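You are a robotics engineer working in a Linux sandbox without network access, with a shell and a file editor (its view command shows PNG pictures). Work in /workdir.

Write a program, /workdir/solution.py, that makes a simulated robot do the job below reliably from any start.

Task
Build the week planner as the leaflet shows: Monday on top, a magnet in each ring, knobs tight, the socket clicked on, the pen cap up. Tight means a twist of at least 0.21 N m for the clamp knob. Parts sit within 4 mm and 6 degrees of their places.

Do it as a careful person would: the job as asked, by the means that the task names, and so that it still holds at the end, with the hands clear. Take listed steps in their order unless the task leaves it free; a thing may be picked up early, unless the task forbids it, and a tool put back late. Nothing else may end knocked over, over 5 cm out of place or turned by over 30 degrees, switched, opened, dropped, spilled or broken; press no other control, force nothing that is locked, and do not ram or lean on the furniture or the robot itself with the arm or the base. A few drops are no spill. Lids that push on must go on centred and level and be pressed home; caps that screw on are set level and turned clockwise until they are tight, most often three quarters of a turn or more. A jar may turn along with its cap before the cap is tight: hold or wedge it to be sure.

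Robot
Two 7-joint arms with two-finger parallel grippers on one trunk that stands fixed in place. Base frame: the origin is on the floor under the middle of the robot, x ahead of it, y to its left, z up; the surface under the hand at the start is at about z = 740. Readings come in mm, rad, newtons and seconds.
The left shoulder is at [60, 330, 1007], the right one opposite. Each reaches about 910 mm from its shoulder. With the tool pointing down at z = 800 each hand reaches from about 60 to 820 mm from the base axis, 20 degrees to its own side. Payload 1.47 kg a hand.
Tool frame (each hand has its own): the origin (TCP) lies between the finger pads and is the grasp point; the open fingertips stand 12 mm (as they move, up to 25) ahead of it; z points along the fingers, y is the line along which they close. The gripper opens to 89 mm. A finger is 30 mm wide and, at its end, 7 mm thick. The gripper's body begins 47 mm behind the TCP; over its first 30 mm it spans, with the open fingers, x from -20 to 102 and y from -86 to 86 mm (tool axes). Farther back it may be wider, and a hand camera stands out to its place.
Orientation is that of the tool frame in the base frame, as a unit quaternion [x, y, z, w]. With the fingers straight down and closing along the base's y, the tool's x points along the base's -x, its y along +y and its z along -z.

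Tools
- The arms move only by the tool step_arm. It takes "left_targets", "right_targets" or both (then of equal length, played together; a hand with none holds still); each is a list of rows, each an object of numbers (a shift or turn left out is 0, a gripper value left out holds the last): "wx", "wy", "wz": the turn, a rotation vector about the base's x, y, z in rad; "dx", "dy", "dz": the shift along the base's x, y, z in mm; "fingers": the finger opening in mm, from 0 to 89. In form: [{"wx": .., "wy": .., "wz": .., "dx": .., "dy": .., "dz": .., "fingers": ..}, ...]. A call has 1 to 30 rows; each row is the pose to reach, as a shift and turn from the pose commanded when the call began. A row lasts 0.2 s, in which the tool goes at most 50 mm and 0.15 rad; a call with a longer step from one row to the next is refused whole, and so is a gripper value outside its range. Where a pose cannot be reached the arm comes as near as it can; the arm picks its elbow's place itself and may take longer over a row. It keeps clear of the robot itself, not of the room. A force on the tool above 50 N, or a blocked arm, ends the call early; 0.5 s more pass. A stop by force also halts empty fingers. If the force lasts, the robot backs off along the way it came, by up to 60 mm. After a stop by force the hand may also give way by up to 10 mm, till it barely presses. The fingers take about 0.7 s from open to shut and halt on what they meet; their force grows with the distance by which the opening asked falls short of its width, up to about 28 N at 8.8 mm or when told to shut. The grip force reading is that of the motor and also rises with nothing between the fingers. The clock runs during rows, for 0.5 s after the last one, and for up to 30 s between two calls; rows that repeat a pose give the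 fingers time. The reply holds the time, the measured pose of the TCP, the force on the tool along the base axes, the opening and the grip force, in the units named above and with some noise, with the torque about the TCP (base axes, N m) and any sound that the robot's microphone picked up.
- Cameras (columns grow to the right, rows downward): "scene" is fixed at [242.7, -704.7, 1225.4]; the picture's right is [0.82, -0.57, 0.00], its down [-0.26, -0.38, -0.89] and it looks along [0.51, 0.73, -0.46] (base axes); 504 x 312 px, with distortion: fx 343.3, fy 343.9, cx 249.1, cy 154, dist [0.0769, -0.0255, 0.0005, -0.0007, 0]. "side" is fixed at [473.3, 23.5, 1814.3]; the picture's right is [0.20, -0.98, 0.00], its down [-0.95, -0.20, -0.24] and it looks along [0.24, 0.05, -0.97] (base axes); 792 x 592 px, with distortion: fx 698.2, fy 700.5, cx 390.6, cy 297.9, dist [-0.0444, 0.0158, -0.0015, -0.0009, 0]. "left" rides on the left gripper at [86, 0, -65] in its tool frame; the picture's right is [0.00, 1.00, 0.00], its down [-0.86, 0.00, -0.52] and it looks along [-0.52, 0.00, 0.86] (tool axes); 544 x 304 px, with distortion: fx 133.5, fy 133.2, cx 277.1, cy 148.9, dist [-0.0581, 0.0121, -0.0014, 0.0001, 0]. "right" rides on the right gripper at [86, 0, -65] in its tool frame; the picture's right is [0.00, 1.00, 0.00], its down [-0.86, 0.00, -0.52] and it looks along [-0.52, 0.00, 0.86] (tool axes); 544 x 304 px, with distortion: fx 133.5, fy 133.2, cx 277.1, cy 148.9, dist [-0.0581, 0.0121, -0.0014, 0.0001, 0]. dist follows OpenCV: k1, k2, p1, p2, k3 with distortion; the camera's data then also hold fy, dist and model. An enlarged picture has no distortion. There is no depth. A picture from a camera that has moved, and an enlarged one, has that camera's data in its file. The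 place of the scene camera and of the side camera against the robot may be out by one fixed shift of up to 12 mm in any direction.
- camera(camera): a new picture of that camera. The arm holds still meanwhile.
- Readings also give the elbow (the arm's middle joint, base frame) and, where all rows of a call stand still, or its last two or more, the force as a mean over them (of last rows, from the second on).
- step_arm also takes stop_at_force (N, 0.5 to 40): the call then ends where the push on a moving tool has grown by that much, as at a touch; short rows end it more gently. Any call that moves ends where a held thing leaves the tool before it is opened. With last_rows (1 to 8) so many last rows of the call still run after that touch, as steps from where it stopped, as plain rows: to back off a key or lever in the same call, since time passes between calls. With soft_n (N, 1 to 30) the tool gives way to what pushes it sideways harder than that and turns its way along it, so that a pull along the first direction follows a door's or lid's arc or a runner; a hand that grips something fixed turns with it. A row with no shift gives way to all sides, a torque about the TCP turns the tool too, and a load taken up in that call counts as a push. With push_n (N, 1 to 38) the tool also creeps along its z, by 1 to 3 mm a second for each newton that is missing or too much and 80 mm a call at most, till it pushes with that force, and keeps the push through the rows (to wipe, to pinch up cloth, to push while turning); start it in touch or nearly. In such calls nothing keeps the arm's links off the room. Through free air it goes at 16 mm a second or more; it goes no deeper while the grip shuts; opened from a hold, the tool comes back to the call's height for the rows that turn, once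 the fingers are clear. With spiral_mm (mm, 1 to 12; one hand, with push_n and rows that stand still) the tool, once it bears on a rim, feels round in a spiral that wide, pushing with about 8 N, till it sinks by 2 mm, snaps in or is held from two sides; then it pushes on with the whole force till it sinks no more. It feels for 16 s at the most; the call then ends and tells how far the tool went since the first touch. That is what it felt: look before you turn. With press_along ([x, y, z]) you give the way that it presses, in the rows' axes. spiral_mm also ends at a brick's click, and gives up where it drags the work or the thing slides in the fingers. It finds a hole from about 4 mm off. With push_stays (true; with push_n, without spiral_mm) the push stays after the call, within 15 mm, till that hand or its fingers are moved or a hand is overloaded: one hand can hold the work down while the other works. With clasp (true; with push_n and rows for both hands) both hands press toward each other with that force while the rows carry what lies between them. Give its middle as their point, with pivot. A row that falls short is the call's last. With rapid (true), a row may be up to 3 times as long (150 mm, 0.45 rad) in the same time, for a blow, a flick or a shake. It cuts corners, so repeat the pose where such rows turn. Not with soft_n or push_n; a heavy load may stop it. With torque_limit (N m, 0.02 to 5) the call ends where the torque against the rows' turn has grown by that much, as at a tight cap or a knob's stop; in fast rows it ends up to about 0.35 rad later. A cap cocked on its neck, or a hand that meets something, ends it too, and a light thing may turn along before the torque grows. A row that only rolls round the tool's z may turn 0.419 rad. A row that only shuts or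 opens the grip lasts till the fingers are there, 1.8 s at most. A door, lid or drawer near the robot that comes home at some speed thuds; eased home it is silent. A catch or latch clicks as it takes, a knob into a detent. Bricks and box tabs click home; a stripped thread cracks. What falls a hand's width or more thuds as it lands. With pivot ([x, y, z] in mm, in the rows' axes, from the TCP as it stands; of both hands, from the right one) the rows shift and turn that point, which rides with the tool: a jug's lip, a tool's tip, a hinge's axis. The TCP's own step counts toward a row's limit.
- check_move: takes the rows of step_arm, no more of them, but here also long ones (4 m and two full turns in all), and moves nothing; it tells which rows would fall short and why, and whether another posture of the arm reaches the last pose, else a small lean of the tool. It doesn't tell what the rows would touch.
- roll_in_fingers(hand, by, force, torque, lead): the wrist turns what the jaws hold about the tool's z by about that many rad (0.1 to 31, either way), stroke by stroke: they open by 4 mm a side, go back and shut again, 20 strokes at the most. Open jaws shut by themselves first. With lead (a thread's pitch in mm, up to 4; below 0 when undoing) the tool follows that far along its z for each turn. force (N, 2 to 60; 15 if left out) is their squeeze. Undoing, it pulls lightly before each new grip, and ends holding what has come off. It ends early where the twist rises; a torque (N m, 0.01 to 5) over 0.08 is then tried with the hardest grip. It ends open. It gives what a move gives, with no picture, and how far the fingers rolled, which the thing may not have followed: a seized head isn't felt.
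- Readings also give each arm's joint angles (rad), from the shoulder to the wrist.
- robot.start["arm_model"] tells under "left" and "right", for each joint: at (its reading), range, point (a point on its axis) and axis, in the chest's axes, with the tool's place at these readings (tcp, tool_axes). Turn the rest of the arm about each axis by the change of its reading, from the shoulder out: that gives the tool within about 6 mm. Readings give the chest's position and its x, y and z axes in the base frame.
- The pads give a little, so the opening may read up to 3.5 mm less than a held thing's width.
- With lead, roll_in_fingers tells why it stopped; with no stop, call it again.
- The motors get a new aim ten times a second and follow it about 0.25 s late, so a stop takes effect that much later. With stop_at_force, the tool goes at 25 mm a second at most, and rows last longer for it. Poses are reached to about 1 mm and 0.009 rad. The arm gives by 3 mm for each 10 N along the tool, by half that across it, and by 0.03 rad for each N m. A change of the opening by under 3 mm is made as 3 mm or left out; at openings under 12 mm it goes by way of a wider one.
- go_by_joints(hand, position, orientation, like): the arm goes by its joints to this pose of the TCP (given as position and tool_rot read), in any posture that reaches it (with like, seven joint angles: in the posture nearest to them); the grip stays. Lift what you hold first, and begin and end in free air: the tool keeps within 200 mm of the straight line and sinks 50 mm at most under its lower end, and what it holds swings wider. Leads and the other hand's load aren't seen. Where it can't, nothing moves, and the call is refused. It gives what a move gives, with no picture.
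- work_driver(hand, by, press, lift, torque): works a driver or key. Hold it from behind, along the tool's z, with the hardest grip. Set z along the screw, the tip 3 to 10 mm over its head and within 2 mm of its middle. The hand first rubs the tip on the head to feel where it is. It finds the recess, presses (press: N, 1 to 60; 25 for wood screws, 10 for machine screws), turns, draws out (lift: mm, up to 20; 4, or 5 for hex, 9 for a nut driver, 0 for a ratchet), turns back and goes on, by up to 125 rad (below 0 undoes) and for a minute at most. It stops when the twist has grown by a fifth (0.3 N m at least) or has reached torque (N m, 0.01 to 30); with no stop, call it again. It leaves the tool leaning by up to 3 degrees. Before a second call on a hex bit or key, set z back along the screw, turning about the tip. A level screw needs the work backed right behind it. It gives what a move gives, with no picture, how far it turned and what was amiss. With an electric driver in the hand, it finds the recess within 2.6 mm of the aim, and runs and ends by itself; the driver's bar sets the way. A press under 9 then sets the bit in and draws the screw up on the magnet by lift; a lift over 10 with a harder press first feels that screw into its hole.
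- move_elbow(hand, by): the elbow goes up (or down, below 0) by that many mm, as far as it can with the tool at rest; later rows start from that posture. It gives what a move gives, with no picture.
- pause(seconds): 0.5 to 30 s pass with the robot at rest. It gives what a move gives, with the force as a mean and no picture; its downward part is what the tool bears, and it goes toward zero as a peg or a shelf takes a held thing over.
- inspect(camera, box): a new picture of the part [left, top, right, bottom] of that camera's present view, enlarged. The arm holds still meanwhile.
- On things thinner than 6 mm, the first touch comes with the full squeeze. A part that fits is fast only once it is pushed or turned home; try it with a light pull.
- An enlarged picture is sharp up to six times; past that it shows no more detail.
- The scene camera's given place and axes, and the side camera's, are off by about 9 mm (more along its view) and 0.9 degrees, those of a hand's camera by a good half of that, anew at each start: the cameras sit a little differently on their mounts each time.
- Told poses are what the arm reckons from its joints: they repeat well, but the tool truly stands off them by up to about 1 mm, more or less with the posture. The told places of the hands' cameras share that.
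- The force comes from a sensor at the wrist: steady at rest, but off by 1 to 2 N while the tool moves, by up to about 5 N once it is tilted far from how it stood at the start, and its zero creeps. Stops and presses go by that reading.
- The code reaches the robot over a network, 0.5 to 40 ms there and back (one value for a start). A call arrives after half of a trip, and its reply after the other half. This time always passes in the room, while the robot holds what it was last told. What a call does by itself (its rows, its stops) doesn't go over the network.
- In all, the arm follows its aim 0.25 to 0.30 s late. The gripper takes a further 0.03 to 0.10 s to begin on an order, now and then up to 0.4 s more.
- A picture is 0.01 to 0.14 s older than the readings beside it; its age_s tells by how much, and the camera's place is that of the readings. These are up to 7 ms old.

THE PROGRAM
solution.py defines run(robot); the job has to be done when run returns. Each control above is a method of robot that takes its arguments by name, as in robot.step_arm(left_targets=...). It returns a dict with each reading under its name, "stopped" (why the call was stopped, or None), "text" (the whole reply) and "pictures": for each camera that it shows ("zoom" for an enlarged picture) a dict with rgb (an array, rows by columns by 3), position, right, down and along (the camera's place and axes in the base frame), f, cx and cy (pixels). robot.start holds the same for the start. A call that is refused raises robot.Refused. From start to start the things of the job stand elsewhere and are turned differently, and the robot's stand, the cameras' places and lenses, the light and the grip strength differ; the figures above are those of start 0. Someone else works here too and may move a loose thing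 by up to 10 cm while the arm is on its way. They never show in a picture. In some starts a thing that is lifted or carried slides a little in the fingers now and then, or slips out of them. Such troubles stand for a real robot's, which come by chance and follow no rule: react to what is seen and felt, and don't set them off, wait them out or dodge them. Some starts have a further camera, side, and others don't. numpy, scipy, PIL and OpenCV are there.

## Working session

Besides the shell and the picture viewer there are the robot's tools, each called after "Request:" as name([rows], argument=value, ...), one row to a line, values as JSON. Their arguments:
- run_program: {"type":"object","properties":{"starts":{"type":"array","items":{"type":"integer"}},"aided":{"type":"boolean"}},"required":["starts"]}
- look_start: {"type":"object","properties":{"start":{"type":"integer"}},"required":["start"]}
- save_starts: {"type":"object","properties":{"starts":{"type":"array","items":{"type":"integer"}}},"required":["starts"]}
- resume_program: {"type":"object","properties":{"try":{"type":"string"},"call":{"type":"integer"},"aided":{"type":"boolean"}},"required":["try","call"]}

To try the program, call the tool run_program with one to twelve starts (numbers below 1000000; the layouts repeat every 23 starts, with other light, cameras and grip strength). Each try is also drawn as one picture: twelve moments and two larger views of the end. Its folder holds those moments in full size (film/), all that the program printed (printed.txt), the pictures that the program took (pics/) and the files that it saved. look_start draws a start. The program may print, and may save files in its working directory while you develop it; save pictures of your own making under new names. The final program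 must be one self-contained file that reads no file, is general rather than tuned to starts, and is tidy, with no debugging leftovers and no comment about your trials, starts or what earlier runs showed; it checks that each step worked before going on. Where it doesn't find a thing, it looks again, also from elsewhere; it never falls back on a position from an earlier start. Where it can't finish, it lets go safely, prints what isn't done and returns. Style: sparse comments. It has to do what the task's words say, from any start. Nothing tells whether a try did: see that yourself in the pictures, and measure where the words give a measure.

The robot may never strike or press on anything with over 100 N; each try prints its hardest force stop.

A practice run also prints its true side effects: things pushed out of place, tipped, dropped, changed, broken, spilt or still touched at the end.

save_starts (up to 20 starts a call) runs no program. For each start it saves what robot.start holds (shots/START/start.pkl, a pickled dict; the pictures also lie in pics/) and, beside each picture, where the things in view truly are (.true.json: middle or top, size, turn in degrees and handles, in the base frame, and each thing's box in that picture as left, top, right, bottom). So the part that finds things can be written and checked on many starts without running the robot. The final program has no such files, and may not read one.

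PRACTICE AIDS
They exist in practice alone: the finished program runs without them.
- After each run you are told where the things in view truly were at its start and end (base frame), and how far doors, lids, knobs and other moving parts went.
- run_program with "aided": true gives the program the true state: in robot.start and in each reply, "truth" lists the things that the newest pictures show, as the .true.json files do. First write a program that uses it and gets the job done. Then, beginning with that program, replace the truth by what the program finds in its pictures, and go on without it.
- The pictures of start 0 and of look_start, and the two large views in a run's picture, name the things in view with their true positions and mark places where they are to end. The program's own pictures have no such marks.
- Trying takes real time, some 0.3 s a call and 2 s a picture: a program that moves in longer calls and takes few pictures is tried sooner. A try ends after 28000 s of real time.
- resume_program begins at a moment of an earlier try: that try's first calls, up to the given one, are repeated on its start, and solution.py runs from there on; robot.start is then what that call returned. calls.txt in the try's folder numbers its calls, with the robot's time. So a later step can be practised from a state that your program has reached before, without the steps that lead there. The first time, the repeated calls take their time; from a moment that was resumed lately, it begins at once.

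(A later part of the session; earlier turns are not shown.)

```bash
cd /workdir && cat src/h_handling.py
```

```text
# ---------------------------------------------------------------- looking, taking and setting down

STATIONS = (('left', 600, 340), ('right', 610, -300), ('right', 600, 30))
SPARE_STATIONS = (('left', 520, 560), ('right', 520, -540), ('left', 520, 150), ('right', 690, -380), ('right', 520, -140))
WORK_AREA = (-600, 715)
RETRIES = 8
ABOVE_RIM = 25.0
SEARCH = ((0, 0), (0, 1.8), (0, -1.8), (1.8, 0), (-1.8, 0), (0, 3.5), (0, -3.5), (3.5, 0), (-3.5, 0))
RELAY_POINTS = ((640, -220), (600, 0), (540, 0), (540, -200), (540, 200), (620, -480), (620, 520), (480, -330), (480, 330))


def grown(part, T, margin):
    low, high = part.shape.low - margin, part.shape.high + margin
    return placed(T, list(itertools.product(*zip(low, high))))


def places_near(part):
    return [np.clip(part.centre[:2], (600, -450), (x, 450)) for x in (680, 600)] + list(RELAY_POINTS)


class Handler:
    """Keeps track of the parts and moves them about."""

    def __init__(self, room):
        self.room, self.edge, self.reserved = room, None, Boxes.join([])
        self.surveys, self.handled, self.tried = 0, None, np.eye(4)

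    def calibrate(self):
        for arm in self.room.arms:
            for x, y in ((600, 330), (640, 470), (680, 200)):
                arm.travel(frame((x, y * arm.side, TABLE + 250), tool_axes(0, 30)))
                if arm.calibrate() > 0.6:
                    break
            else:
                raise Trouble(f'the {arm.hand} camera does not show its fingers clearly')
            view = arm.picture()
            ground = np.array([(x, y, TABLE) for x in range(520, 860, 8) for y in range(-560, 560, 8)])
            arm.white = np.median(view.values(view.image, ground[view.sees(ground)]), 0) / TABLE_COLOUR

    def overview(self, stations):
        views = []
        for hand, x, y in stations:
            arm, y = getattr(self.room, hand), y + (0, 0, 50, -50)[self.surveys % 4]
            try:
                self.make_way(arm.other, np.array([x, y, TABLE + 280]))
                arm.travel(frame((x, y, TABLE + 280), tool_axes(0, 30)), opening=89)
            except Trouble:
                continue
            tall = self.room.boxes([part for part in self.room.parts if part.carrier is None])
            for near, far in ((x - 110, x + 220), (x + 190, x + 520)):
                view = arm.picture([(near, y - 290, TABLE), (far, y + 290, TABLE)])
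                views.append(view.block(Boxes.join([view.blockers, tall])))
        return views

    def survey(self):
        """Finds the loose parts that are not where they were, from further stations if need be."""
        views = self.overview(STATIONS) or self.overview(SPARE_STATIONS)
        if not views:
            raise Trouble('no hand gets a view of the table')
        if self.edge is None:
            chart = Map(views)
            self.edge = chart.table_edge()
            self.room.fixtures.update(leaflet=chart.leaflet(), rack=chart.rack(self.edge))
        loose = [part for part in self.room.parts if part.carrier is None]
        uppermost = [part for part in loose if part is self.handled or part.pose is None]
        self.find(uppermost, views)
        for view in views:
            view.block(Boxes.join([view.blockers] + [part.boxes for part in uppermost if part.pose is not None]))
        self.find([part for part in loose if part not in uppermost and self.gone(part, views)], views)
        self.surveys += 1

    def find(self, parts, views):
        former = {part: part.pose for part in parts}
        for part in parts:
            part.put(None)
        if parts and not self.identify(former, views):
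            self.identify(former, views + self.overview(SPARE_STATIONS))
        for part in parts:
            part.put(former[part] if part.pose is None else part.pose)

    def gone(self, part, views):
        sighting = self.sight(part.kind, part.pose, views)
        return sighting.fit.count > 10 and (sighting.quality < 0.25 or not part.is_at(sighting.pose, 6))

    def identify(self, former, views):
        """Looks for the lost among some parts, given with their former poses; tells whether all were found."""
        parts, chart = list(former), Map(views)
        ground = np.stack(np.broadcast_arrays(chart.XS[:, None], chart.YS, TABLE + 1), -1)
        behind = self.room.fixtures['leaflet'].distances(ground.reshape(-1, 3)).min(0, initial=99) < 5
        allowed = ~behind.reshape(ground.shape[:2]) & (ground[..., 0] > self.edge) & (np.abs(ground[..., 1]) < 700)
        for kind in dict.fromkeys(part.kind for part in parts if part.pose is None):
            alike = [part for part in self.room.parts if part.kind is kind]
            guesses = [guess for up in kind.ups for guess in chart.guesses(kind, up, allowed, len(alike) + 2)]
            sightings = [(merit, self.sight(kind, self.supported(kind, T), views)) for merit, T in guesses]
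            for merit, sighting in sorted(sightings, key=lambda s: -s[0] / 2 - s[1].quality):
                part, least = next((part for part in alike if part.pose is None), None), 0.35 if self.surveys else 0.53
                if part and merit / 2 + sighting.quality > least and self.vacant(kind, sighting.pose):
                    likely = frame(R=about(Z, -90)) if former[part] is None else former[part]
                    pose = min((sighting.pose @ flip for flip in kind.lookalikes), key=lambda T: gap(T, likely)[1])
                    sigma = (4, 4, 0.3, 0, 0, 2)
                    part.put(Sighting(kind, pose, sighting.views, sigma).best_lookalike(sigma).pose)
                    if self.surveys and (part is self.handled or not part.is_at(likely, 6)):
                        self.examine(part)
        return all(part.pose is not None for part in parts)

    def vacant(self, kind, T):
        """Tells whether a part could be at T; once things have fallen, it may lie on others, or across its like."""
        boxes, long = kind.shape.boxes.at(T), T[:3, :3] @ kind.long
        for other in self.room.parts:
            if other.pose is not None and other.boxes.clearance(boxes) < -5:
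                across = kind.slender and other.kind.slender and abs(long @ other.pose[:3, :3] @ other.kind.long) < 0.97
                if not self.surveys or other.kind.colour == kind.colour and not across:
                    return False
        return self.room.fixtures['leaflet'].clearance(boxes) > -8

    def examine(self, part):
        """Measures a part that may have fallen anyhow in three close views, and forgets it if they do not show it."""
        kind, guess, views = part.kind, part.pose, []
        arm = self.room.left if part.centre[1] > self.room.parts[0].centre[1] else self.room.right
        self.make_way(arm.other, part.centre)
        for line in unit(np.array([(1, 1, -1.3), (1, 0, -3), (1, -1, -1.3)])):
            with contextlib.suppress(Trouble):
                self.watch(arm, placed(guess, kind.inner), 2 * line, [part], dips=(45, 70))
                views.append(self.view_of(arm, part, 80 if kind.slender else 35, shade=0.9 if kind.colour == 'light' else 0.4))
        if views:
            sighting = fallen_sighting(kind, guess, views, self.edge + 3, self.room.random, self.supported)
            part.put(None)
            part.put(sighting.pose if sighting.quality > 0.3 and self.vacant(kind, sighting.pose) else None)

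    def supported(self, kind, T):
        """A pose on the table, raised if the part lies in the rack, on the base or in its cradle."""
        foot, base = np.r_[placed(T, kind.shape.middle)[:2], TABLE - 1.5], self.room.parts[0]
        floors = [(self.room.fixtures['rack'], RACK_FLOOR), (self.room.fixtures['cradle'], CRADLE_FLOOR)]
        if base.pose is not None and not kind.slender:
            floors += [(base.boxes, height) for height in (POCKET_FLOOR, PLATE_TOP, RIDGE_TOP)]
        heights = [height for boxes, height in floors if boxes.distances(foot[None] + height * Z).min(initial=9) < 0.1]
        return shifted(T, max([0 if self.surveys else kind.cradle, *heights]) * Z)

    @staticmethod
    def sight(kind, T, views, sigma=(5, 5, 0.5, 0, 0, 4)):
        corners = placed(T, kind.shape.corners[::3])

        def sharpness(view):
            return view.sees(corners).mean() ** 3 * view.f / np.sum((view.eye - corners.mean(0)) ** 2)

        return Sighting(kind, T, sorted(views, key=sharpness)[-2:], sigma)

    def make_way(self, arm, point, distance=330):
        """Sends an idle arm off to its own side if it is near the point."""
        if not arm.load and (arm.body().distances(point[None]).min() < distance - 120 or arm.pose[1, 3] * arm.side < 200):
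            self.park(arm)

    def park(self, arm):
        places = ((430, 520, 270, 20), (480, 480, 320, 45), (520, 440, 300, 70))
        if not any(arm.reach(frame((x, y * arm.side, TABLE + z), tool_axes(0, pitch))) for x, y, z, pitch in places):
            raise Trouble(f'the {arm.hand} arm cannot get out of the way')

    def view_of(self, arm, part, margin=12, shade=0.4):
        view = arm.picture(grown(part, part.pose, margin))
        view.shade = shade
        return view.block(Boxes.join([view.blockers, self.room.clutter([part])]))

    def look_at(self, arm, part):
        """Measures a part where it lies or is held; fails if it is no longer there."""
        view, kind, held = self.view_of(arm, part, 18), part.kind, isinstance(part.carrier, Arm)
        sigma = (1.5, 1.5, 1.5, 0.5, 0.5, 0.5) if held else (4, 4, 1, 0.2, 0.2, 3)
        sighting = Sighting(kind, part.pose, [view], sigma).or_slid(sigma)
        if held and sighting.quality < 0.45:
            return
        if sighting.quality < 0.3:
            raise Trouble(f'the {part.name} is not where it was')
        doubtful = sighting.marks and sighting.mismatch > 0.3
        best = sighting.best_lookalike(np.array(sigma) / 2, 0.15) if doubtful else sighting
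        sunk = 0 if held else (part.centre - placed(best.pose, part.shape.middle))[2]
        part.put(shifted(best.pose, sunk * Z), part.carrier)
        if best is not sighting:
            self.handled = None
            raise Trouble(f'the {part.name} lies another way round')

    def look_in_hand(self, arm, part):
        """Follows how the part slides in the fingers by comparing looks; fails if it has slipped out."""
        part.check_held()
        tool, views, kind = arm.pose, [self.view_of(arm, part)], part.kind
        grasp = tool[:3, :3], tool[:3, 3]
        if part.looks is None:
            sighting = Sighting(kind, part.pose, views, (1.5, 0.3, 0.7, 0.2, 0.4, 0.3), *grasp)
            across = tool[:3, 0] @ (placed(sighting.pose, part.shape.middle) - part.centre)
            part.put(shifted(part.pose, across * tool[:3, 0] * (not kind.slender)), arm)
            part.looks = inverse(tool) @ sighting.pose
            return
        former, wide = tool @ part.looks, (3, 0.2, 3, 0.2, 3, 0.2)
        same = Sighting(kind, former, views, (0.5, 0.2, 0.5, 0.2, 0.3, 0.2), *grasp)
        moved = Sighting(kind, former, views, wide, *grasp).or_slid(wide)
        if moved.fit.score > max(same.fit.score + 0.15, 0.3) and moved.quality > same.quality:
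            part.regrip(moved.pose @ inverse(former) @ part.pose)
            part.looks = inverse(tool) @ moved.pose

    def watch(self, arm, points, line, skip, avoid=(), dips=(12, 27, 45)):
        """Takes a free hand to where its camera sees the points, as nearly along the line as may be."""
        centre, distance = (points.min(0) + points.max(0)) / 2, 150 + 0.35 * np.linalg.norm(np.ptp(points, axis=0))
        screens = Boxes.join([arm.other.body(), self.room.boxes(skip)])
        obstacles, hand, stands = Boxes.join([arm.obstacles(), *avoid]), gripper_boxes(89), []
        for yaw, dip, lean, far in itertools.product(range(-100, 101, 20), dips, (15, 35), (1, 1.3, 1.8)):
            sight, R = about(Z, yaw) @ about(Y, dip) @ X, tool_axes(yaw, 121 - dip - lean)
            T = frame(centre - far * distance * sight - R @ arm.mount[:3, 3], R)
            cost = far / 3 + yaw * arm.side / 900 + max(TABLE + 120 - T[2, 3], 0) / 150
            stands.append((cost - abs(sight @ line) - 1.5 * arm.sees_from(T, points, screens), T))
        fit = (T for _, T in sorted(stands, key=lambda stand: stand[0])
               if hand.at(T).clearance(obstacles) > 25 and arm.postures([T], obstacles, 10)[1].min(initial=99) < 5)
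        if not any(arm.reach(T, opening=89, avoid=avoid) for T in itertools.islice(fit, 6)):
            raise Trouble(f'the {arm.hand} hand has nowhere to watch from')

    def view_on_site(self, arm, part, points, least=0.4):
        """A view of the part whose camera pose is trued up by what it shows of the planner so far."""
        base, built = self.room.parts[0], Shape(2.5)
        for other in self.room.parts:
            if other is base or other.rides(base) and other is not part:
                built.include(other.shape, inverse(base.pose) @ other.pose)
        view = arm.picture(points)
        hands, view.shade = view.blockers, 0.4
        loose = self.room.boxes([other for other in self.room.parts if other is base or other.rides(base) and other is not part])
        fit = Fit([(built.done(), view.block(Boxes.join([hands, loose])))], base.pose, (2, 2, 2, 0.3, 0.3, 0.4), pivot=points.mean(0))
        if fit.score < least:
            raise Trouble('the base is not where it was')
        view.pose = base.pose @ inverse(fit.pose) @ view.pose
        return view.block(Boxes.join([hands, self.room.boxes([part])]))

    def follow_base(self, arm, part, points):
        """Takes a view on site and notes from it how the planner has shifted on the table."""
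        base, view, centre = self.room.parts[0], self.view_on_site(arm, part, points, 0.3), points.mean(0)
        drift = arm.pose @ arm.mount @ inverse(view.pose)
        drift = shifted(turned(np.eye(4), about(Z, heading(drift[:3, 0])), centre), flattened(placed(drift, centre) - centre, Z))
        base.put(drift @ base.pose)
        view.pose = drift @ view.pose
        return view

    def line_up(self, part, seat):
        """Measures how a held part stands to the rim of its seat; the fingers hide so much of a short one that it takes both cameras."""
        arm, kind, ends = part.carrier, part.kind, grown(part, seat, 20)
        tool, points = arm.pose, np.vstack([grown(part, part.pose, 15), ends, ends - 20 * Z])
        views = [self.view_on_site(arm.other, part, points)]
        if not kind.slender:
            with contextlib.suppress(Trouble):
                views.append(self.view_on_site(arm, part, points))
        sigma, grasp = (3, 0.5, 3, 0.3, 2, 0.3), (tool[:3, :3], tool[:3, 3])
        best = Sighting(kind, part.pose, views, sigma, *grasp).or_slid(sigma)
        for angle in (8, -8, 16, -16, 24, -24):
            if best.quality < 0.4:
                other = Sighting(kind, turned(part.pose, about(tool[:3, 1], angle), tool[:3, 3]), views, sigma, *grasp)
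                best = other if other.quality > max(best.quality + 0.1, 0.4) else best
< truncated lines 253-271 >
...= leg.take, part.carrier, part
        arm, hold = berth.arm, berth.hold
        if not isinstance(giver, Arm):
            part.put(berth.pose, giver)
            self.make_way(arm.other, part.centre)
        tool = self.tried = part.pose @ berth.grasp
        arm.travel(backed(tool), [tool, shifted(tool, berth.spot.lift)], leg.like, berth.opening)
        self.look_at(arm, part)
        tool = part.pose @ berth.grasp
        if arm.line(backed(tool, 35)) or arm.line(tool, 5, stop_at_force=8):
            arm.line(backed(tool))
            raise Trouble(f'something is in the way of the {part.name}')
        arm.grip(max(hold.width - 12, 0))
        if not hold.fits(arm.width) or arm.width > hold.width + 2.5:
            arm.grip(berth.opening)
            arm.line(backed(tool))
            raise Trouble(f'the {part.name} is not between the fingers')
        part.put(arm.pose @ inverse(hold.tool), arm)
        part.hold, part.looks = hold, None
        self.look_in_hand(arm, part)
        if isinstance(giver, Arm):
            giver.grip(min(giver.width + 16, 89))
            giver.line(backed(giver.aim))
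            self.park(giver)
        else:
            arm.shift(berth.spot.lift, 15)
        self.look_in_hand(arm, part)

    def carry(self, part, berth):
        """Brings the held part to where its straight way into the spot begins."""
        arm = berth.arm
        tool = self.tried = berth.pose @ inverse(part.offset)
        self.make_way(arm.other, tool[:3, 3])
        arm.travel(shifted(tool, berth.spot.lift), [tool, berth.spot.way_out(tool)])
        self.look_in_hand(arm, part)

    def bring(self, part, goal):
        """Carries the part to just before the goal, changing the hold on the way if need be."""
        if part.pose is None:
            raise Trouble(f'the {part.name} is not to be seen')
        if isinstance(part.carrier, Arm):
            berth = Planner(self.room, part).berth(part.carrier, part.hold, goal)
            if berth:
                self.carry(part, berth)
                return berth
            self.put_away(part.carrier, part)
        for _ in range(4):
            planner, start = Planner(self.room, part), self.here(part)
            legs = planner.direct(start, goal)
            if not legs and part.kind.slender:
                legs = planner.handover(start, goal)
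            if legs:
                for leg in legs:
                    self.take(part, leg)
                    self.carry(part, leg.leave)
                return legs[-1].leave
            if not planner.berths(start, 1):
                self.clear_round(part)
                continue
            yaws = (0, 90, 180, 270)[:1 if part.kind.round and part.pose[2, 2] > 0.9 else 4]
            legs = planner.relay(start, self.free_spots(part, RELAY_POINTS, part.kind.ups, yaws), goal)
            if not legs:
                ups = sorted(part.kind.ups, key=lambda up: abs(abs(up[2]) - abs(part.pose[2, 2])), reverse=True)
                stops = self.free_spots(part, RELAY_POINTS, ups, yaws, (0, 9))
                legs = next(filter(None, (planner.direct(start, stop) for stop in stops)), [])
            if not legs:
                break
            self.take(part, legs[0])
            self.carry(part, legs[0].leave)
            self.set_down(part, legs[0].leave)
        raise Trouble(f'there is no way to bring the {part.name} to its place')

    def attempt(self, step, *arguments):
        """Runs a step; after a mishap it frees the hands, looks round again and tries another way."""
        self.room.setbacks = []
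        for mishaps in itertools.count():
            try:
                if mishaps:
                    self.recover()
                return step(*arguments)
            except Trouble:
                self.room.setbacks.append(self.tried)
                if mishaps == RETRIES:
                    raise

    def recover(self):
        for arm in self.room.arms:
            self.free_hand(arm)
        self.survey()

    def free_hand(self, arm):
        """Puts down what the hand holds and draws it back from whatever is near."""
        for part in [part for part in self.room.parts if part.carrier is arm]:
            self.put_away(arm, part)
        if arm.hand_boxes().at(arm.pose).clearance(arm.obstacles()) < 8:
            arm.line(backed(arm.aim), 10, stop_at_force=10)

    def stand_clear(self):
        for step, arm in itertools.product((self.free_hand, self.park), self.room.arms):
            with contextlib.suppress(Trouble):
                step(arm)

    def put_away(self, arm, part):
        """Sets a held part down wherever its hold allows."""
        if not part.hold.fits(arm.width):
            return part.put(None)
        planner, kind = Planner(self.room, part), part.kind
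        for rise in (0, 5, 12, 24):
            for spot in self.free_spots(part, places_near(part), kind.ups, (0, 90, 45, 135), [rise]):
                for poses in (spot.poses, [T @ flip for T in spot.poses for flip in kind.lookalikes]):
                    berth = planner.berth(arm, part.hold, Spot(poses, spot.lift))
                    if berth:
                        self.carry(part, berth)
                        return self.set_down(part, berth)
        raise Trouble(f'there is no room to put the {part.name} down')

    def insert(self, part, goal, depth, suits=lambda hold: True, press=5.0, slack=3.0):
        """Brings a part over a seat of this depth and lowers it in; where it catches on the rim, it tries round about."""
        spot, offsets = Spot([goal @ spin for spin in part.kind.spins], (depth + ABOVE_RIM) * Z, suits), list(SEARCH)
        for _ in range(3):
            berth = self.bring(part, spot)
            arm, goal, rim = berth.arm, berth.pose, shifted(berth.pose, depth * Z)
            lowered = arm.body().at(frame(-spot.lift))
            points = np.vstack([placed(T, part.kind.inner[:30]) for T in (part.pose, rim, goal)])
            line = arm.pose[:3, 1] * (1 if part.kind.slender else 0.2)
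            self.watch(arm.other, points, line, [part], [lowered, lowered.at(frame(-HOVER * arm.pose[:3, 2]))])
            aside = unit(np.cross(Z, arm.pose[:3, 1]))
            while offsets and self.line_up(part, rim):
                across, along = offsets.pop(0)
                if self.lower(part, shifted(goal, across * aside + along * np.cross(aside, Z)), depth, press) < slack:
                    return berth
                arm.shift((goal[2, 3] - part.pose[2, 3]) * Z + spot.lift, 8)
                part.check_held()
            if not offsets:
                break
        raise Trouble(f'the {part.name} does not go in')

    @staticmethod
    def lower(part, goal, depth, press):
        """Moves a held part to its seat in small steps, giving way sideways, till it bears; tells what is left to go."""
        arm, tool, up = part.carrier, goal @ inverse(part.offset), goal[:3, 2]
        arm.line(shifted(tool, (depth + ABOVE_RIM) * up), 10)
        rest, height, nudges = arm.weigh(), depth + 3, 0
        arm.line(shifted(tool, (depth + 4) * up), 5, stop_at_force=5)
        while height > -6:
            stopped = arm.line(shifted(tool, height * up), 4, stop_at_force=press + 3)
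            force, torque = arm.wrench - rest
            push, reached = force @ up, (part.pose - goal)[:3, 3] @ up
            side = force - push * up
            if reached > 4.5 and (stopped or push > 3.5 or abs(torque @ tool[:3, 1]) > 0.25 and push > 1.2):
                if np.linalg.norm(side) < 0.5 or nudges == 4:
                    break
                tool, height, nudges = shifted(tool, 0.8 * unit(side)), reached - 0.3, nudges + 1
            elif stopped or push > press:
                break
            else:
                tool = shifted(tool, 0.2 * (side - np.clip(side, -0.6, 0.6)))
                height -= 1 if height > depth - 6 or height < 4.5 else min(height - 4, 10)
        return (part.pose - goal)[:3, 3] @ up

    def clear_round(self, part):
        """Moves aside a neighbour that keeps the fingers off a part, or drags either into the open."""
        flat = np.ptp(placed(part.pose, part.shape.corners)[:, 2]) < 10
        if flat and self.drag(part):
            return
        gaps = {other: other.boxes.clearance(part.boxes, 99) for other in self.room.parts[1:]
                if other is not part and other.carrier is None and other.pose is not None}
        near = sorted(gaps, key=gaps.get)[:3]
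        culprits = [other for other in near if Planner(self.room, part, [other]).berths(self.here(part), 1)]
        if any(self.move_aside(other, part.boxes) for other in culprits) or not flat and self.drag(part):
            return
        for other in [other for other in near if gaps[other] < 15]:
            if self.move_aside(other, part.boxes) or self.drag(other) and self.move_aside(other, part.boxes):
                return
        raise Trouble(f'the {part.name} is out of reach')

    def drag_ways(self, part, along):
        """Ways into the open for a long part, first lengthwise and then nearer: the corner and the end."""
        others, lying = self.room.clutter([part]), part.kind.settled(part.pose)
        least, planner = min(part.boxes.clearance(others), 6) - 1.5, Planner(self.room, part)
        ways = sorted(itertools.product(range(-300, 301, 20), range(-40, 200, 20)), key=lambda way: np.abs(way).sum())
        for skew, (slide, pull) in itertools.product((0, 4, -4, 10, -10), ways):
            corner = slide * about(Z, skew) @ along
            end = corner - pull * X
            offsets = [*np.linspace(0 * X, corner, 12), *np.linspace(corner, end, 6)]
            if (self.on_table(part, shifted(lying, end)) and part.boxes.at(frame(end)).clearance(others) > 15
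                    and all(part.boxes.at(frame(offset)).clearance(others) > least for offset in offsets)
                    and all(planner.berths(Spot([shifted(lying, end + lag * X)]), 1) for lag in (20, 0))):
                yield corner, end, offsets

    def drag(self, part):
        """Slides a long part into the open with two fingertips pressed on its top; tells whether there was a way."""
        start, along = part.pose, flattened(part.pose[:3, :3] @ part.kind.long, Z)
        top = np.r_[part.centre[:2], placed(start, part.shape.corners)[:, 2].max()]
        tip = 0.35 * np.ptp(part.shape.corners @ part.kind.long) * along
        stances = [(top, tool_axes(heading(along) + yaw, pitch), 70) for pitch in (15, 30) for yaw in (90, -90)]
        stances += [(top - s * tip, tool_axes(heading(s * tip), pitch), 8) for pitch in (30, 50) for s in (1, -1)]
        ways = itertools.islice(self.drag_ways(part, along), 12 if part.kind.slender else 0)
        for (point, R, opening), (corner, end, offsets), arm in itertools.product(stances, ways, self.room.arms):
            tool, obstacles = frame(point - R @ (-16, 0, fingertip(opening)), R), self.room.obstacles([part])
            poses = [shifted(tool, offset) for offset in (50 * Z, 0 * Z, corner, end, end + 50 * Z)]
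            room = min(gripper_boxes(opening).at(shifted(tool, offset)).clearance(obstacles) for offset in offsets)
            if room > 2 and len(arm.postures(poses, obstacles, 10)[1]):
                break
        else:
            return False
        self.make_way(arm.other, top)
        arm.travel(poses[0], poses[1:], opening=opening)
        self.look_at(arm, part)
        tool = part.pose @ inverse(start) @ tool
        arm.line(shifted(tool, 8 * Z))
        arm.line(shifted(tool, -5 * Z), 1, stop_at_force=7)
        if not arm.shift(corner, 10):
            arm.shift(end - corner, 10)
        arm.shift(50 * Z)
        part.put(part.kind.settled(shifted(part.pose, end)))
        self.look_at(arm, part)
        return True

    def move_aside(self, part, away_from=None):
        """Puts a part down in a clear place nearby; tells whether there was a way."""
        planner, start = Planner(self.room, part), self.here(part)
        up = max(part.kind.ups, key=lambda v: abs(v @ part.pose[2, :3]))
        up = up * np.sign(up @ part.pose[2, :3])
        yaw = heading(part.pose[:3, :3] @ part.kind.resting(up)[0, :3])
        for spot in self.free_spots(part, places_near(part), [up], [yaw], away_from=away_from):
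            for leg in planner.direct(start, spot):
                self.take(part, leg)
                self.carry(part, leg.leave)
                self.set_down(part, leg.leave)
                return True
        return False

    def clear_away(self, parts):
        """Moves all the parts aside, in whichever order the fingers can get at them."""
        while parts:
            moved = next(filter(self.move_aside, parts), None)
            if moved is None:
                raise Trouble(f'the {parts[0].name} cannot be moved aside')
            parts.remove(moved)

    def let_go(self, part, berth, carrier=None):
        arm = berth.arm
        part.put(berth.pose, carrier)
        arm.grip(berth.opening)
        arm.line(berth.spot.way_out(arm.aim), 20)

    def set_down(self, part, berth):
        arm = berth.arm
        tool = berth.pose @ inverse(part.offset)
        if not arm.line(shifted(tool, 5 * Z), 5, stop_at_force=8):
            arm.line(shifted(tool, -1.5 * Z), 1, stop_at_force=6)
        self.let_go(part, berth)
        part.put(part.kind.settled(part.pose))
        self.look_at(arm, part)

    def free_spots(self, part, near, ups, yaws, rises=(0,), away_from=None):
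        """Clear places on the table or just over it, nearest first to each of the given points in turn."""
        taken = Boxes.join([self.room.clutter([part]), self.reserved, away_from or self.reserved])
        grid = np.array([(x, y) for x in np.arange(self.edge + 40, 800, 20) for y in range(-560, 580, 20)])
        for up, rise, yaw, point in itertools.product(ups, rises, yaws, near):
            for x, y in grid[np.argsort(np.linalg.norm(grid - point, axis=1))[:250]]:
                T = part.kind.resting(up, x, y, yaw)
                if self.on_table(part, T) and part.shape.boxes.at(T).clearance(taken) > 27:
                    yield Spot([shifted(T, rise * Z) @ spin for spin in part.kind.spins], (30 if part.kind.round else 45) * Z)
                    break

    def on_table(self, part, T):
        x, y, _ = placed(T, part.shape.corners).T
        return x.min() > self.edge + 22 and y.min() > WORK_AREA[0] and y.max() < WORK_AREA[1]

    def here(self, part):
        """The spot where a part lies, with a lift that takes it out of any seat."""
        others = self.room.boxes([other for other in self.room.parts if other is part or other.rides(part)])
        lifts = range(30 if part.kind.round else 45, 200, 15)
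        lift = next((z for z in lifts if part.boxes.at(frame(z * Z)).clearance(others) > 1), 45)
        return Spot([part.pose @ spin for spin in part.kind.spins], (lift + 10 * (lift > 45)) * Z, loose=True)
```

```bash
cd /workdir && cat src/e_motion.py
```

```text
def effort(q, other):
    change = q - other
    whirl = np.maximum(np.abs(change[..., 4] + change[..., 6]) - 3, 0)
    return 0.7 * np.linalg.norm(change * JOINT_WEIGHTS, axis=-1) + 0.3 * whirl


def joint_line(q, other, step=0.035):
    return np.linspace(q, other, 2 + int(np.sum(np.abs(other - q) * JOINT_WEIGHTS) / step))


class Part:
    """A thing with a shape, lying loose or riding on a hand or on another part."""

    def __init__(self, name, kind):
        self.name, self.kind, self.shape = name, kind, kind.shape
        self.carrier = self.offset = self.hold = self.looks = None

    @property
    def pose(self):
        if self.carrier is None:
            return self.offset
        return None if self.carrier.pose is None else self.carrier.pose @ self.offset

    @property
    def centre(self):
        return placed(self.pose, self.shape.middle)

    @property
    def boxes(self):
        return self.shape.boxes.at(self.pose)

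    def put(self, T, carrier=None):
        if T is not None and carrier is None:
            T = shifted(T, max(TABLE - placed(T, self.shape.corners)[:, 2].min(), 0) * Z)
        self.carrier, self.offset = carrier, T if carrier is None else inverse(carrier.pose) @ T

    def regrip(self, T):
        """Notes that the part sits otherwise in the fingers."""
        self.put(T, self.carrier)
        self.hold = Hold(inverse(self.offset), self.hold.width, 0)

    def check_held(self):
        if not self.hold.fits(self.carrier.width):
            self.put(None)
            raise Trouble(f'the {self.name} has slipped out')

    def is_at(self, T, slack):
        if self.pose is None:
            return False
        points = self.shape.corners * (Z if self.kind.round else 1)
        return min(np.abs(placed(self.pose, points) - placed(T @ spin, points)).max() for spin in self.kind.spins) < slack

    def rides(self, carrier):
        return self.carrier is carrier or isinstance(self.carrier, Part) and self.carrier.rides(carrier)


class Room:
    """The robot's latest readings and everything known to stand around it."""

    def __init__(self, robot):
        self.robot, self.readings = robot, dict(robot.start)
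        self.parts, self.setbacks, self.snaps, self.random = [], [], 0, np.random.default_rng(0)
        self.fixtures = {'table': Boxes.spanning([(470, 1500), (-900, 900), (TABLE - 60, TABLE)]),
                         'trunk': Boxes.spanning([(-120, 130), (-210, 210), (300, 1150)]),
                         'leaflet': Boxes.spanning([(820, 1200), (-400, 400), (TABLE, TABLE + 320)]),
                         'rack': Boxes.spanning([(490, 950), (-600, 600), (TABLE, TABLE + 50)]),
                         'cradle': Boxes.join([])}
        self.arms = self.left, self.right = Arm(self, 'left'), Arm(self, 'right')

    def call(self, control, **arguments):
        try:
            reply = getattr(self.robot, control)(**arguments)
        except self.robot.Refused as refusal:
            raise Trouble(f'{control} was refused: {refusal}')
        self.readings.update(reply)
        self.snaps += any(line.startswith('heard') and 'snap' in line for line in reply['text'].splitlines())
        return reply

    def boxes(self, skip=()):
        return Boxes.join(part.boxes for part in self.parts if part.pose is not None and part not in skip)

    def obstacles(self, skip=()):
        return Boxes.join([*self.fixtures.values(), self.boxes(skip)])

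    def clutter(self, skip=()):
        """What stands on the table."""
        return Boxes.join([self.fixtures[name] for name in ('leaflet', 'rack', 'cradle')] + [self.boxes(skip)])


class Arm:
    def __init__(self, room, hand):
        start = room.robot.start
        self.room, self.hand, self.side = room, hand, 1 if hand == 'left' else -1
        self.chain = Chain(start['arm_model'][hand], frame(start['chest position'], np.transpose(start['chest axes'])))
        self.lens = lens = start['pictures'][hand]
        axes = Rotation.from_matrix(np.c_[lens['right'], lens['down'], lens['along']]).as_matrix()
        self.mount = inverse(self.pose) @ frame(lens['position'], axes)
        self.white, self.aim = np.ones(3), self.pose

    def reading(self, name):
        return np.array(self.room.readings[f'{self.hand}_{name}'], float)

    @property
    def pose(self):
        return frame(self.reading('position'), Rotation.from_quat(self.reading('tool_rot')).as_matrix())

    @property
    def joints(self):
        return self.reading('joint angles')

    @property
    def width(self):
        return float(np.clip(self.reading('grip_width'), 0, 89))

    @property
    def wrench(self):
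        return np.array([self.reading('wrist_force'), self.reading('ft_torque')])

    @property
    def other(self):
        return self.room.right if self is self.room.left else self.room.left

    @property
    def load(self):
        return [part for part in self.room.parts if part.rides(self)]

    def hand_boxes(self, opening=None):
        """The gripper and what it holds, in the tool frame."""
        held = [part.shape.boxes.at(inverse(self.pose) @ part.pose) for part in self.load]
        return Boxes.join([gripper_boxes(self.width if opening is None else opening)] + held)

    def body(self):
        centres, radii = self.chain.spheres(self.chain.forward(self.joints)[3])
        links = Boxes(centres[0], np.tile(np.eye(3), (len(radii), 1, 1)), np.outer(radii, [0.9] * 3))
        return Boxes.join([links, gripper_boxes(self.width).at(self.pose)])

    def obstacles(self):
        return Boxes.join([self.room.obstacles(self.load), self.other.body()])

    def link_room(self, q, obstacles):
        centres, radii = self.chain.spheres(self.chain.forward(q)[3])
        return (obstacles.distances(centres.reshape(-1, 3)).min(0).reshape(len(centres), -1) - radii)[:, 1:].min(1)

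    def postures(self, poses, obstacles, count=40):
        """Postures at the first pose from which the tool can run on through the others, and their costs."""
        q = self.chain.postures(poses[0])
        if not len(q):
            return q, np.zeros(0)
        order = np.argsort(self.chain.discomfort(q))[:1 + len(q) * 3 // 4]
        way = [T for A, B in zip(poses, poses[1:]) for T in between(A, B, 35)]
        trail, good = self.chain.follow(q[order[::1 + len(order) // count]], poses[:1] + way)
        flat, shape = trail.reshape(-1, 7), trail.shape[:2]
        good &= self.link_room(flat, obstacles).reshape(shape).min(1) > 8
        good &= self.chain.agility(flat).reshape(shape).min(1) > (0.045 if way else 0)
        return trail[good, 0], self.chain.discomfort(flat).reshape(shape).max(1)[good]

    def path_check(self, goal):
        """A test of whether a close row of postures keeps the arm clear on its way to the goal."""
        obstacles, hand, ends = self.obstacles(), self.hand_boxes(), self.chain.forward([self.joints, goal])[0]
        slack = [min(hand.at(T).clearance(obstacles), MARGIN) - 4 for T in ends]
        ceiling = max(ends[:, 2, 3].max() + 80, TABLE + 380)
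        edge = min(ends[:, 0, 3].min() - 30, 420 if self.load else 300)
        link_room = min(self.link_room(self.joints, obstacles)[0], 15) - 10

        def clear(q):
            poses = self.chain.forward(q)[0]
            at = poses[:, :3, 3]
            if at[:, 2].max() > ceiling or at[:, 0].min() < edge or self.link_room(q, obstacles).min() < link_room:
                return False
            need = np.min([s + 0.2 * np.linalg.norm(at - T[:3, 3], axis=1) for s, T in zip(slack, ends)], 0)
            return all(hand.at(poses[i]).clearance(obstacles) >= min(need[i], MARGIN)
                       for i in np.argsort(np.arange(len(q)) % 7))

        return clear

    def low_route(self, goal):
        """A path on which the joints turn evenly while the load keeps low and off the table's edge, in case it slips."""
        start, clear, random = self.joints, self.path_check(goal), self.room.random
        ends = self.chain.forward([start, goal])[0]
        (A, B), twist, tracks = np.c_[ends[:, :3, 3], [0, 1]], gap(*ends)[1], []
        for stray in np.linspace(0, 1, 400):
            stops = A + (B - A) * np.sort(random.uniform(size=(2, 3)), 0)[:, [0, 0, 1, 2]]
            stops[:, :3] += stray * random.uniform((-190, -130, 0), (130, 130, 260 * stray), (2, 3))
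            tracks.append(np.vstack([A, stops, B]))

        def exposure(track):
            steps, (x, _, z, _) = np.diff(track, axis=0), np.linspace(track[:-1], track[1:], 4).T
            harm = np.exp((TABLE_EDGE - x) / np.maximum(0.8 * (z - TABLE), 25)) + (z - TABLE) / 600
            return harm.mean(1) @ np.maximum(np.linalg.norm(steps[:, :3], axis=1) / PACE[0], steps[:, 3] * twist / PACE[1])

        paces = np.r_[[1 / 20] * 3, len(joint_line(start, goal))]
        for track in sorted(tracks, key=exposure):
            track = np.vstack([np.linspace(a, b, 2 + int(np.linalg.norm((b - a) * paces))) for a, b in zip(track, track[1:])])
            q = self.chain.nudged(start + track[:, 3:] * (goal - start), track[:, :3])
            if self.chain.margins(q[1:]).min() > 0 and np.abs(np.diff(q, axis=0)).max() < 0.15 and clear(q):
                return q
        return None

    def route(self, goal):
        """Postures to pass by straight lines in joint space, found by growing a tree of moves from either end."""
        start, clear, random = self.joints, self.path_check(goal), self.room.random
        if clear(joint_line(start, goal)):
            return [start, goal]
        ends, trees = self.chain.forward([start, goal])[0], [[[start]], [[goal]]]
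        for attempt in range(400):
            mine, theirs = trees[attempt % 2], trees[1 - attempt % 2]
            aim = start + (goal - start) * random.uniform(size=7) + random.normal(size=7) * (0.15 + attempt / 600)
            if attempt < 60:
                end, across = ends[attempt % 2], (ends[1 - attempt % 2] - ends[attempt % 2])[:3, 3]
                offset = random.normal(size=3) * 30 + Z * (40 + 12 * (attempt % 20))
                offset += attempt // 20 * random.uniform(0, 0.6) * across
                aim = self.chain.follow(mine[0], between(end, shifted(end, offset), 60))[0][0, -1]
            aim = np.clip(aim, *self.chain.limits.T)
            branch = min(mine, key=lambda path: effort(path[-1], aim))
            if not clear(joint_line(branch[-1], aim)):
                continue
            mine.append(branch + [aim])
            for other in sorted(theirs, key=lambda path: effort(path[-1], aim))[:3]:
                if clear(joint_line(aim, other[-1])):
                    path, stops = (mine[-1] + other[::-1])[::-1 if attempt % 2 else 1], [0]
                    while stops[-1] < len(path) - 1:
                        stops.append(next(j for j in range(len(path) - 1, stops[-1], -1)
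                                          if j == stops[-1] + 1 or clear(joint_line(path[stops[-1]], path[j]))))
                    return [path[i] for i in stops]
        return None

    def travel(self, T, *arguments, **options):
        if not self.reach(T, *arguments, **options):
            raise Trouble(f'the {self.hand} arm has no way to {T[:3, 3].round()}')

    def reach(self, T, then=(), like=None, opening=None, avoid=()):
        """Goes to T through free air, in a posture fit for the straight moves that follow; tells whether it could."""
        if opening is not None and opening < self.width and self.hand_boxes().at(T).clearance(self.obstacles()) < 10:
            self.grip(opening)
        if self.hand_boxes().at(T).clearance(self.obstacles()) < 0:
            return False
        goals, costs = self.postures([T, *then], Boxes.join([self.obstacles(), *avoid]))
        goals = goals[np.argsort(costs + effort(goals, self.joints if like is None else like))]
        routes, move = ((self.low_route, self.route), self.glide) if self.load else ((self.route,), self.swing)
        for route, goal in itertools.product(routes, goals[::1 + len(goals) // 4]):
            path = route(goal)
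            if path is not None and move(path, T):
                self.rows([T], opening)
                return True
        return False

    def swing(self, path, T):
        """Runs through the postures in hops; tells whether the robot took them all."""
        hops = [q for a, b in zip(path, path[1:])
                for q in np.linspace(a, b, 2 + int(np.max(np.abs(b - a) * JOINT_WEIGHTS) / 0.8))[1:]]
        return all(map(self.hop, hops, [*self.chain.forward(hops)[0][:-1], T]))

    def glide(self, path, T):
        """Carries a load gently: the tool follows the path in rows, and hops only set the posture right."""
        way = np.vstack([joint_line(a, b, 0.01) for a, b in zip(path, path[1:])])
        poses = self.chain.forward(way)[0]
        paces = np.cumsum([0] + [max(np.divide(gap(A, B), PACE)) for A, B in zip(poses, poses[1:])])
        marks = np.searchsorted(paces, np.linspace(0, paces[-1], 2 + int(paces[-1]))[1:-1])
        way, poses = np.vstack([way[marks], path[-1]]), [*poses[marks], T]
        obstacles = self.obstacles()
        while poses:
            trail = self.chain.follow([self.joints], poses[:30])[0][0]
            near = np.max(np.abs(trail - way[:30]) * JOINT_WEIGHTS, 1) < 0.25
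            safe = (self.chain.agility(trail) > 0.07) & (self.chain.margins(trail) > 0) & (self.link_room(trail, obstacles) > 5)
            count = int(np.cumprod(near & safe).sum())
            if count and self.rows(poses[:count]):
                raise Trouble(f'the {self.hand} arm was stopped on its way')
            count = count or min(2, len(poses))
            if not self.hop(way[count - 1], poses[count - 1]):
                return False
            way, poses = way[count:], poses[count:]
        return True

    def hop(self, q, T):
        try:
            reply = self.room.call('go_by_joints', hand=self.hand, position=T[:3, 3].tolist(), like=q.tolist(),
                                   orientation=Rotation.from_matrix(T[:3, :3]).as_quat().tolist())
        except Trouble:
            return False
        self.aim = self.pose if reply['stopped'] else T
        if reply['stopped']:
            raise Trouble(f'the {self.hand} arm was stopped on its way')
        return True

    def rows(self, poses, opening=None, **options):
        rows = []
        for T in poses:
            shift, twist = (T - self.aim)[:3, 3].round(1), turn_vector(T[:3, :3] @ self.aim[:3, :3].T).round(3)
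            rows.append(dict(zip(('dx', 'dy', 'dz', 'wx', 'wy', 'wz'), np.r_[shift, twist].tolist())))
            if opening is not None:
                rows[-1]['fingers'] = float(opening)
        stopped = self.room.call('step_arm', **{f'{self.hand}_targets': rows}, **options)['stopped']
        self.aim = self.pose if stopped else frame(self.aim[:3, 3] + shift, turn(twist) @ self.aim[:3, :3])
        return stopped

    def line(self, T, step=25.0, **options):
        """Moves straight to T; tells why it stopped short, if it did."""
        while True:
            poses = between(self.aim, T, step)
            stopped = self.rows(poses[:30], **options)
            if stopped or len(poses) <= 30:
                return stopped

    def shift(self, offset, step=25.0, **options):
        return self.line(shifted(self.aim, offset), step, **options)

    def weigh(self):
        """The force and torque on the wrist at rest."""
        self.rows([self.aim])
        return self.wrench

    def grip(self, opening):
        self.rows([self.aim] * 2, opening)

    def picture(self, points=None, least=91):
        """An enlarged picture of the region round the points; without points, of the whole view."""
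        camera, lens = self.pose @ self.mount, self.lens
        size = np.array(lens['rgb'].shape[1::-1], float)
        low, high = np.zeros(2), size
        if points is not None:
            local = placed(inverse(camera), points)
            flat = local[:, :2] / np.maximum(local[:, 2:], 10)
            r2 = np.minimum(np.sum(flat ** 2, 1, keepdims=True), 5)
            pixels = flat * (1 + lens['dist'][0] * r2 + lens['dist'][1] * r2 ** 2) * lens['f'] + [lens['cx'], lens['cy']]
            low, high = np.clip(pixels.min(0), 0, size), np.clip(pixels.max(0), 0, size)
            span = size * np.clip(np.max((high - low + 8) / size), least / size[0], 1)
            low = np.clip((low + high - span) / 2, 0, size - span)
            high = low + span
        picture = self.room.call('inspect', camera=self.hand, box=np.r_[low, high].tolist())['pictures']['zoom']
        return View(picture, camera, self.white).block(Boxes.join([gripper_boxes(self.width).at(self.pose), self.other.body()]))

    def calibrate(self):
        """Finds how the camera really sits from pictures of the hand's own fingers over bare table."""
        shots = []
        for opening in (22, 55, 89):
            self.grip(opening)
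            corners = [(x, y, 10) for x in (-35, 22) for y in (-64, 64)]
            shots.append((finger_outline(self.width), self.picture(placed(self.pose, corners))))
        for sigma in ((4, 4, 7, 0.6, 0.6, 0.6), (1, 1, 1.5, 0.4, 0.4, 0.4)):
            for _, view in shots:
                view.pose, view.blockers = self.mount, Boxes.join([])
            fit = Fit(shots, np.eye(4), sigma, axes=self.mount[:3, :3], pivot=self.mount[:3, 3])
            self.mount = inverse(fit.pose) @ self.mount
        return fit.score

    def sees_from(self, T, points, screens):
        """The share of the points that the camera would see with the tool at T."""
        camera = T @ self.mount
        local = placed(inverse(camera), points)
        within = np.all(np.abs(local[:, :2]) < local[:, 2:] * [1.5, 1.0], 1)
        return np.mean(within & ~Boxes.join([screens, gripper_boxes(89).at(T).only(np.arange(13))]).hide(points, camera[:3, 3], 0))
```

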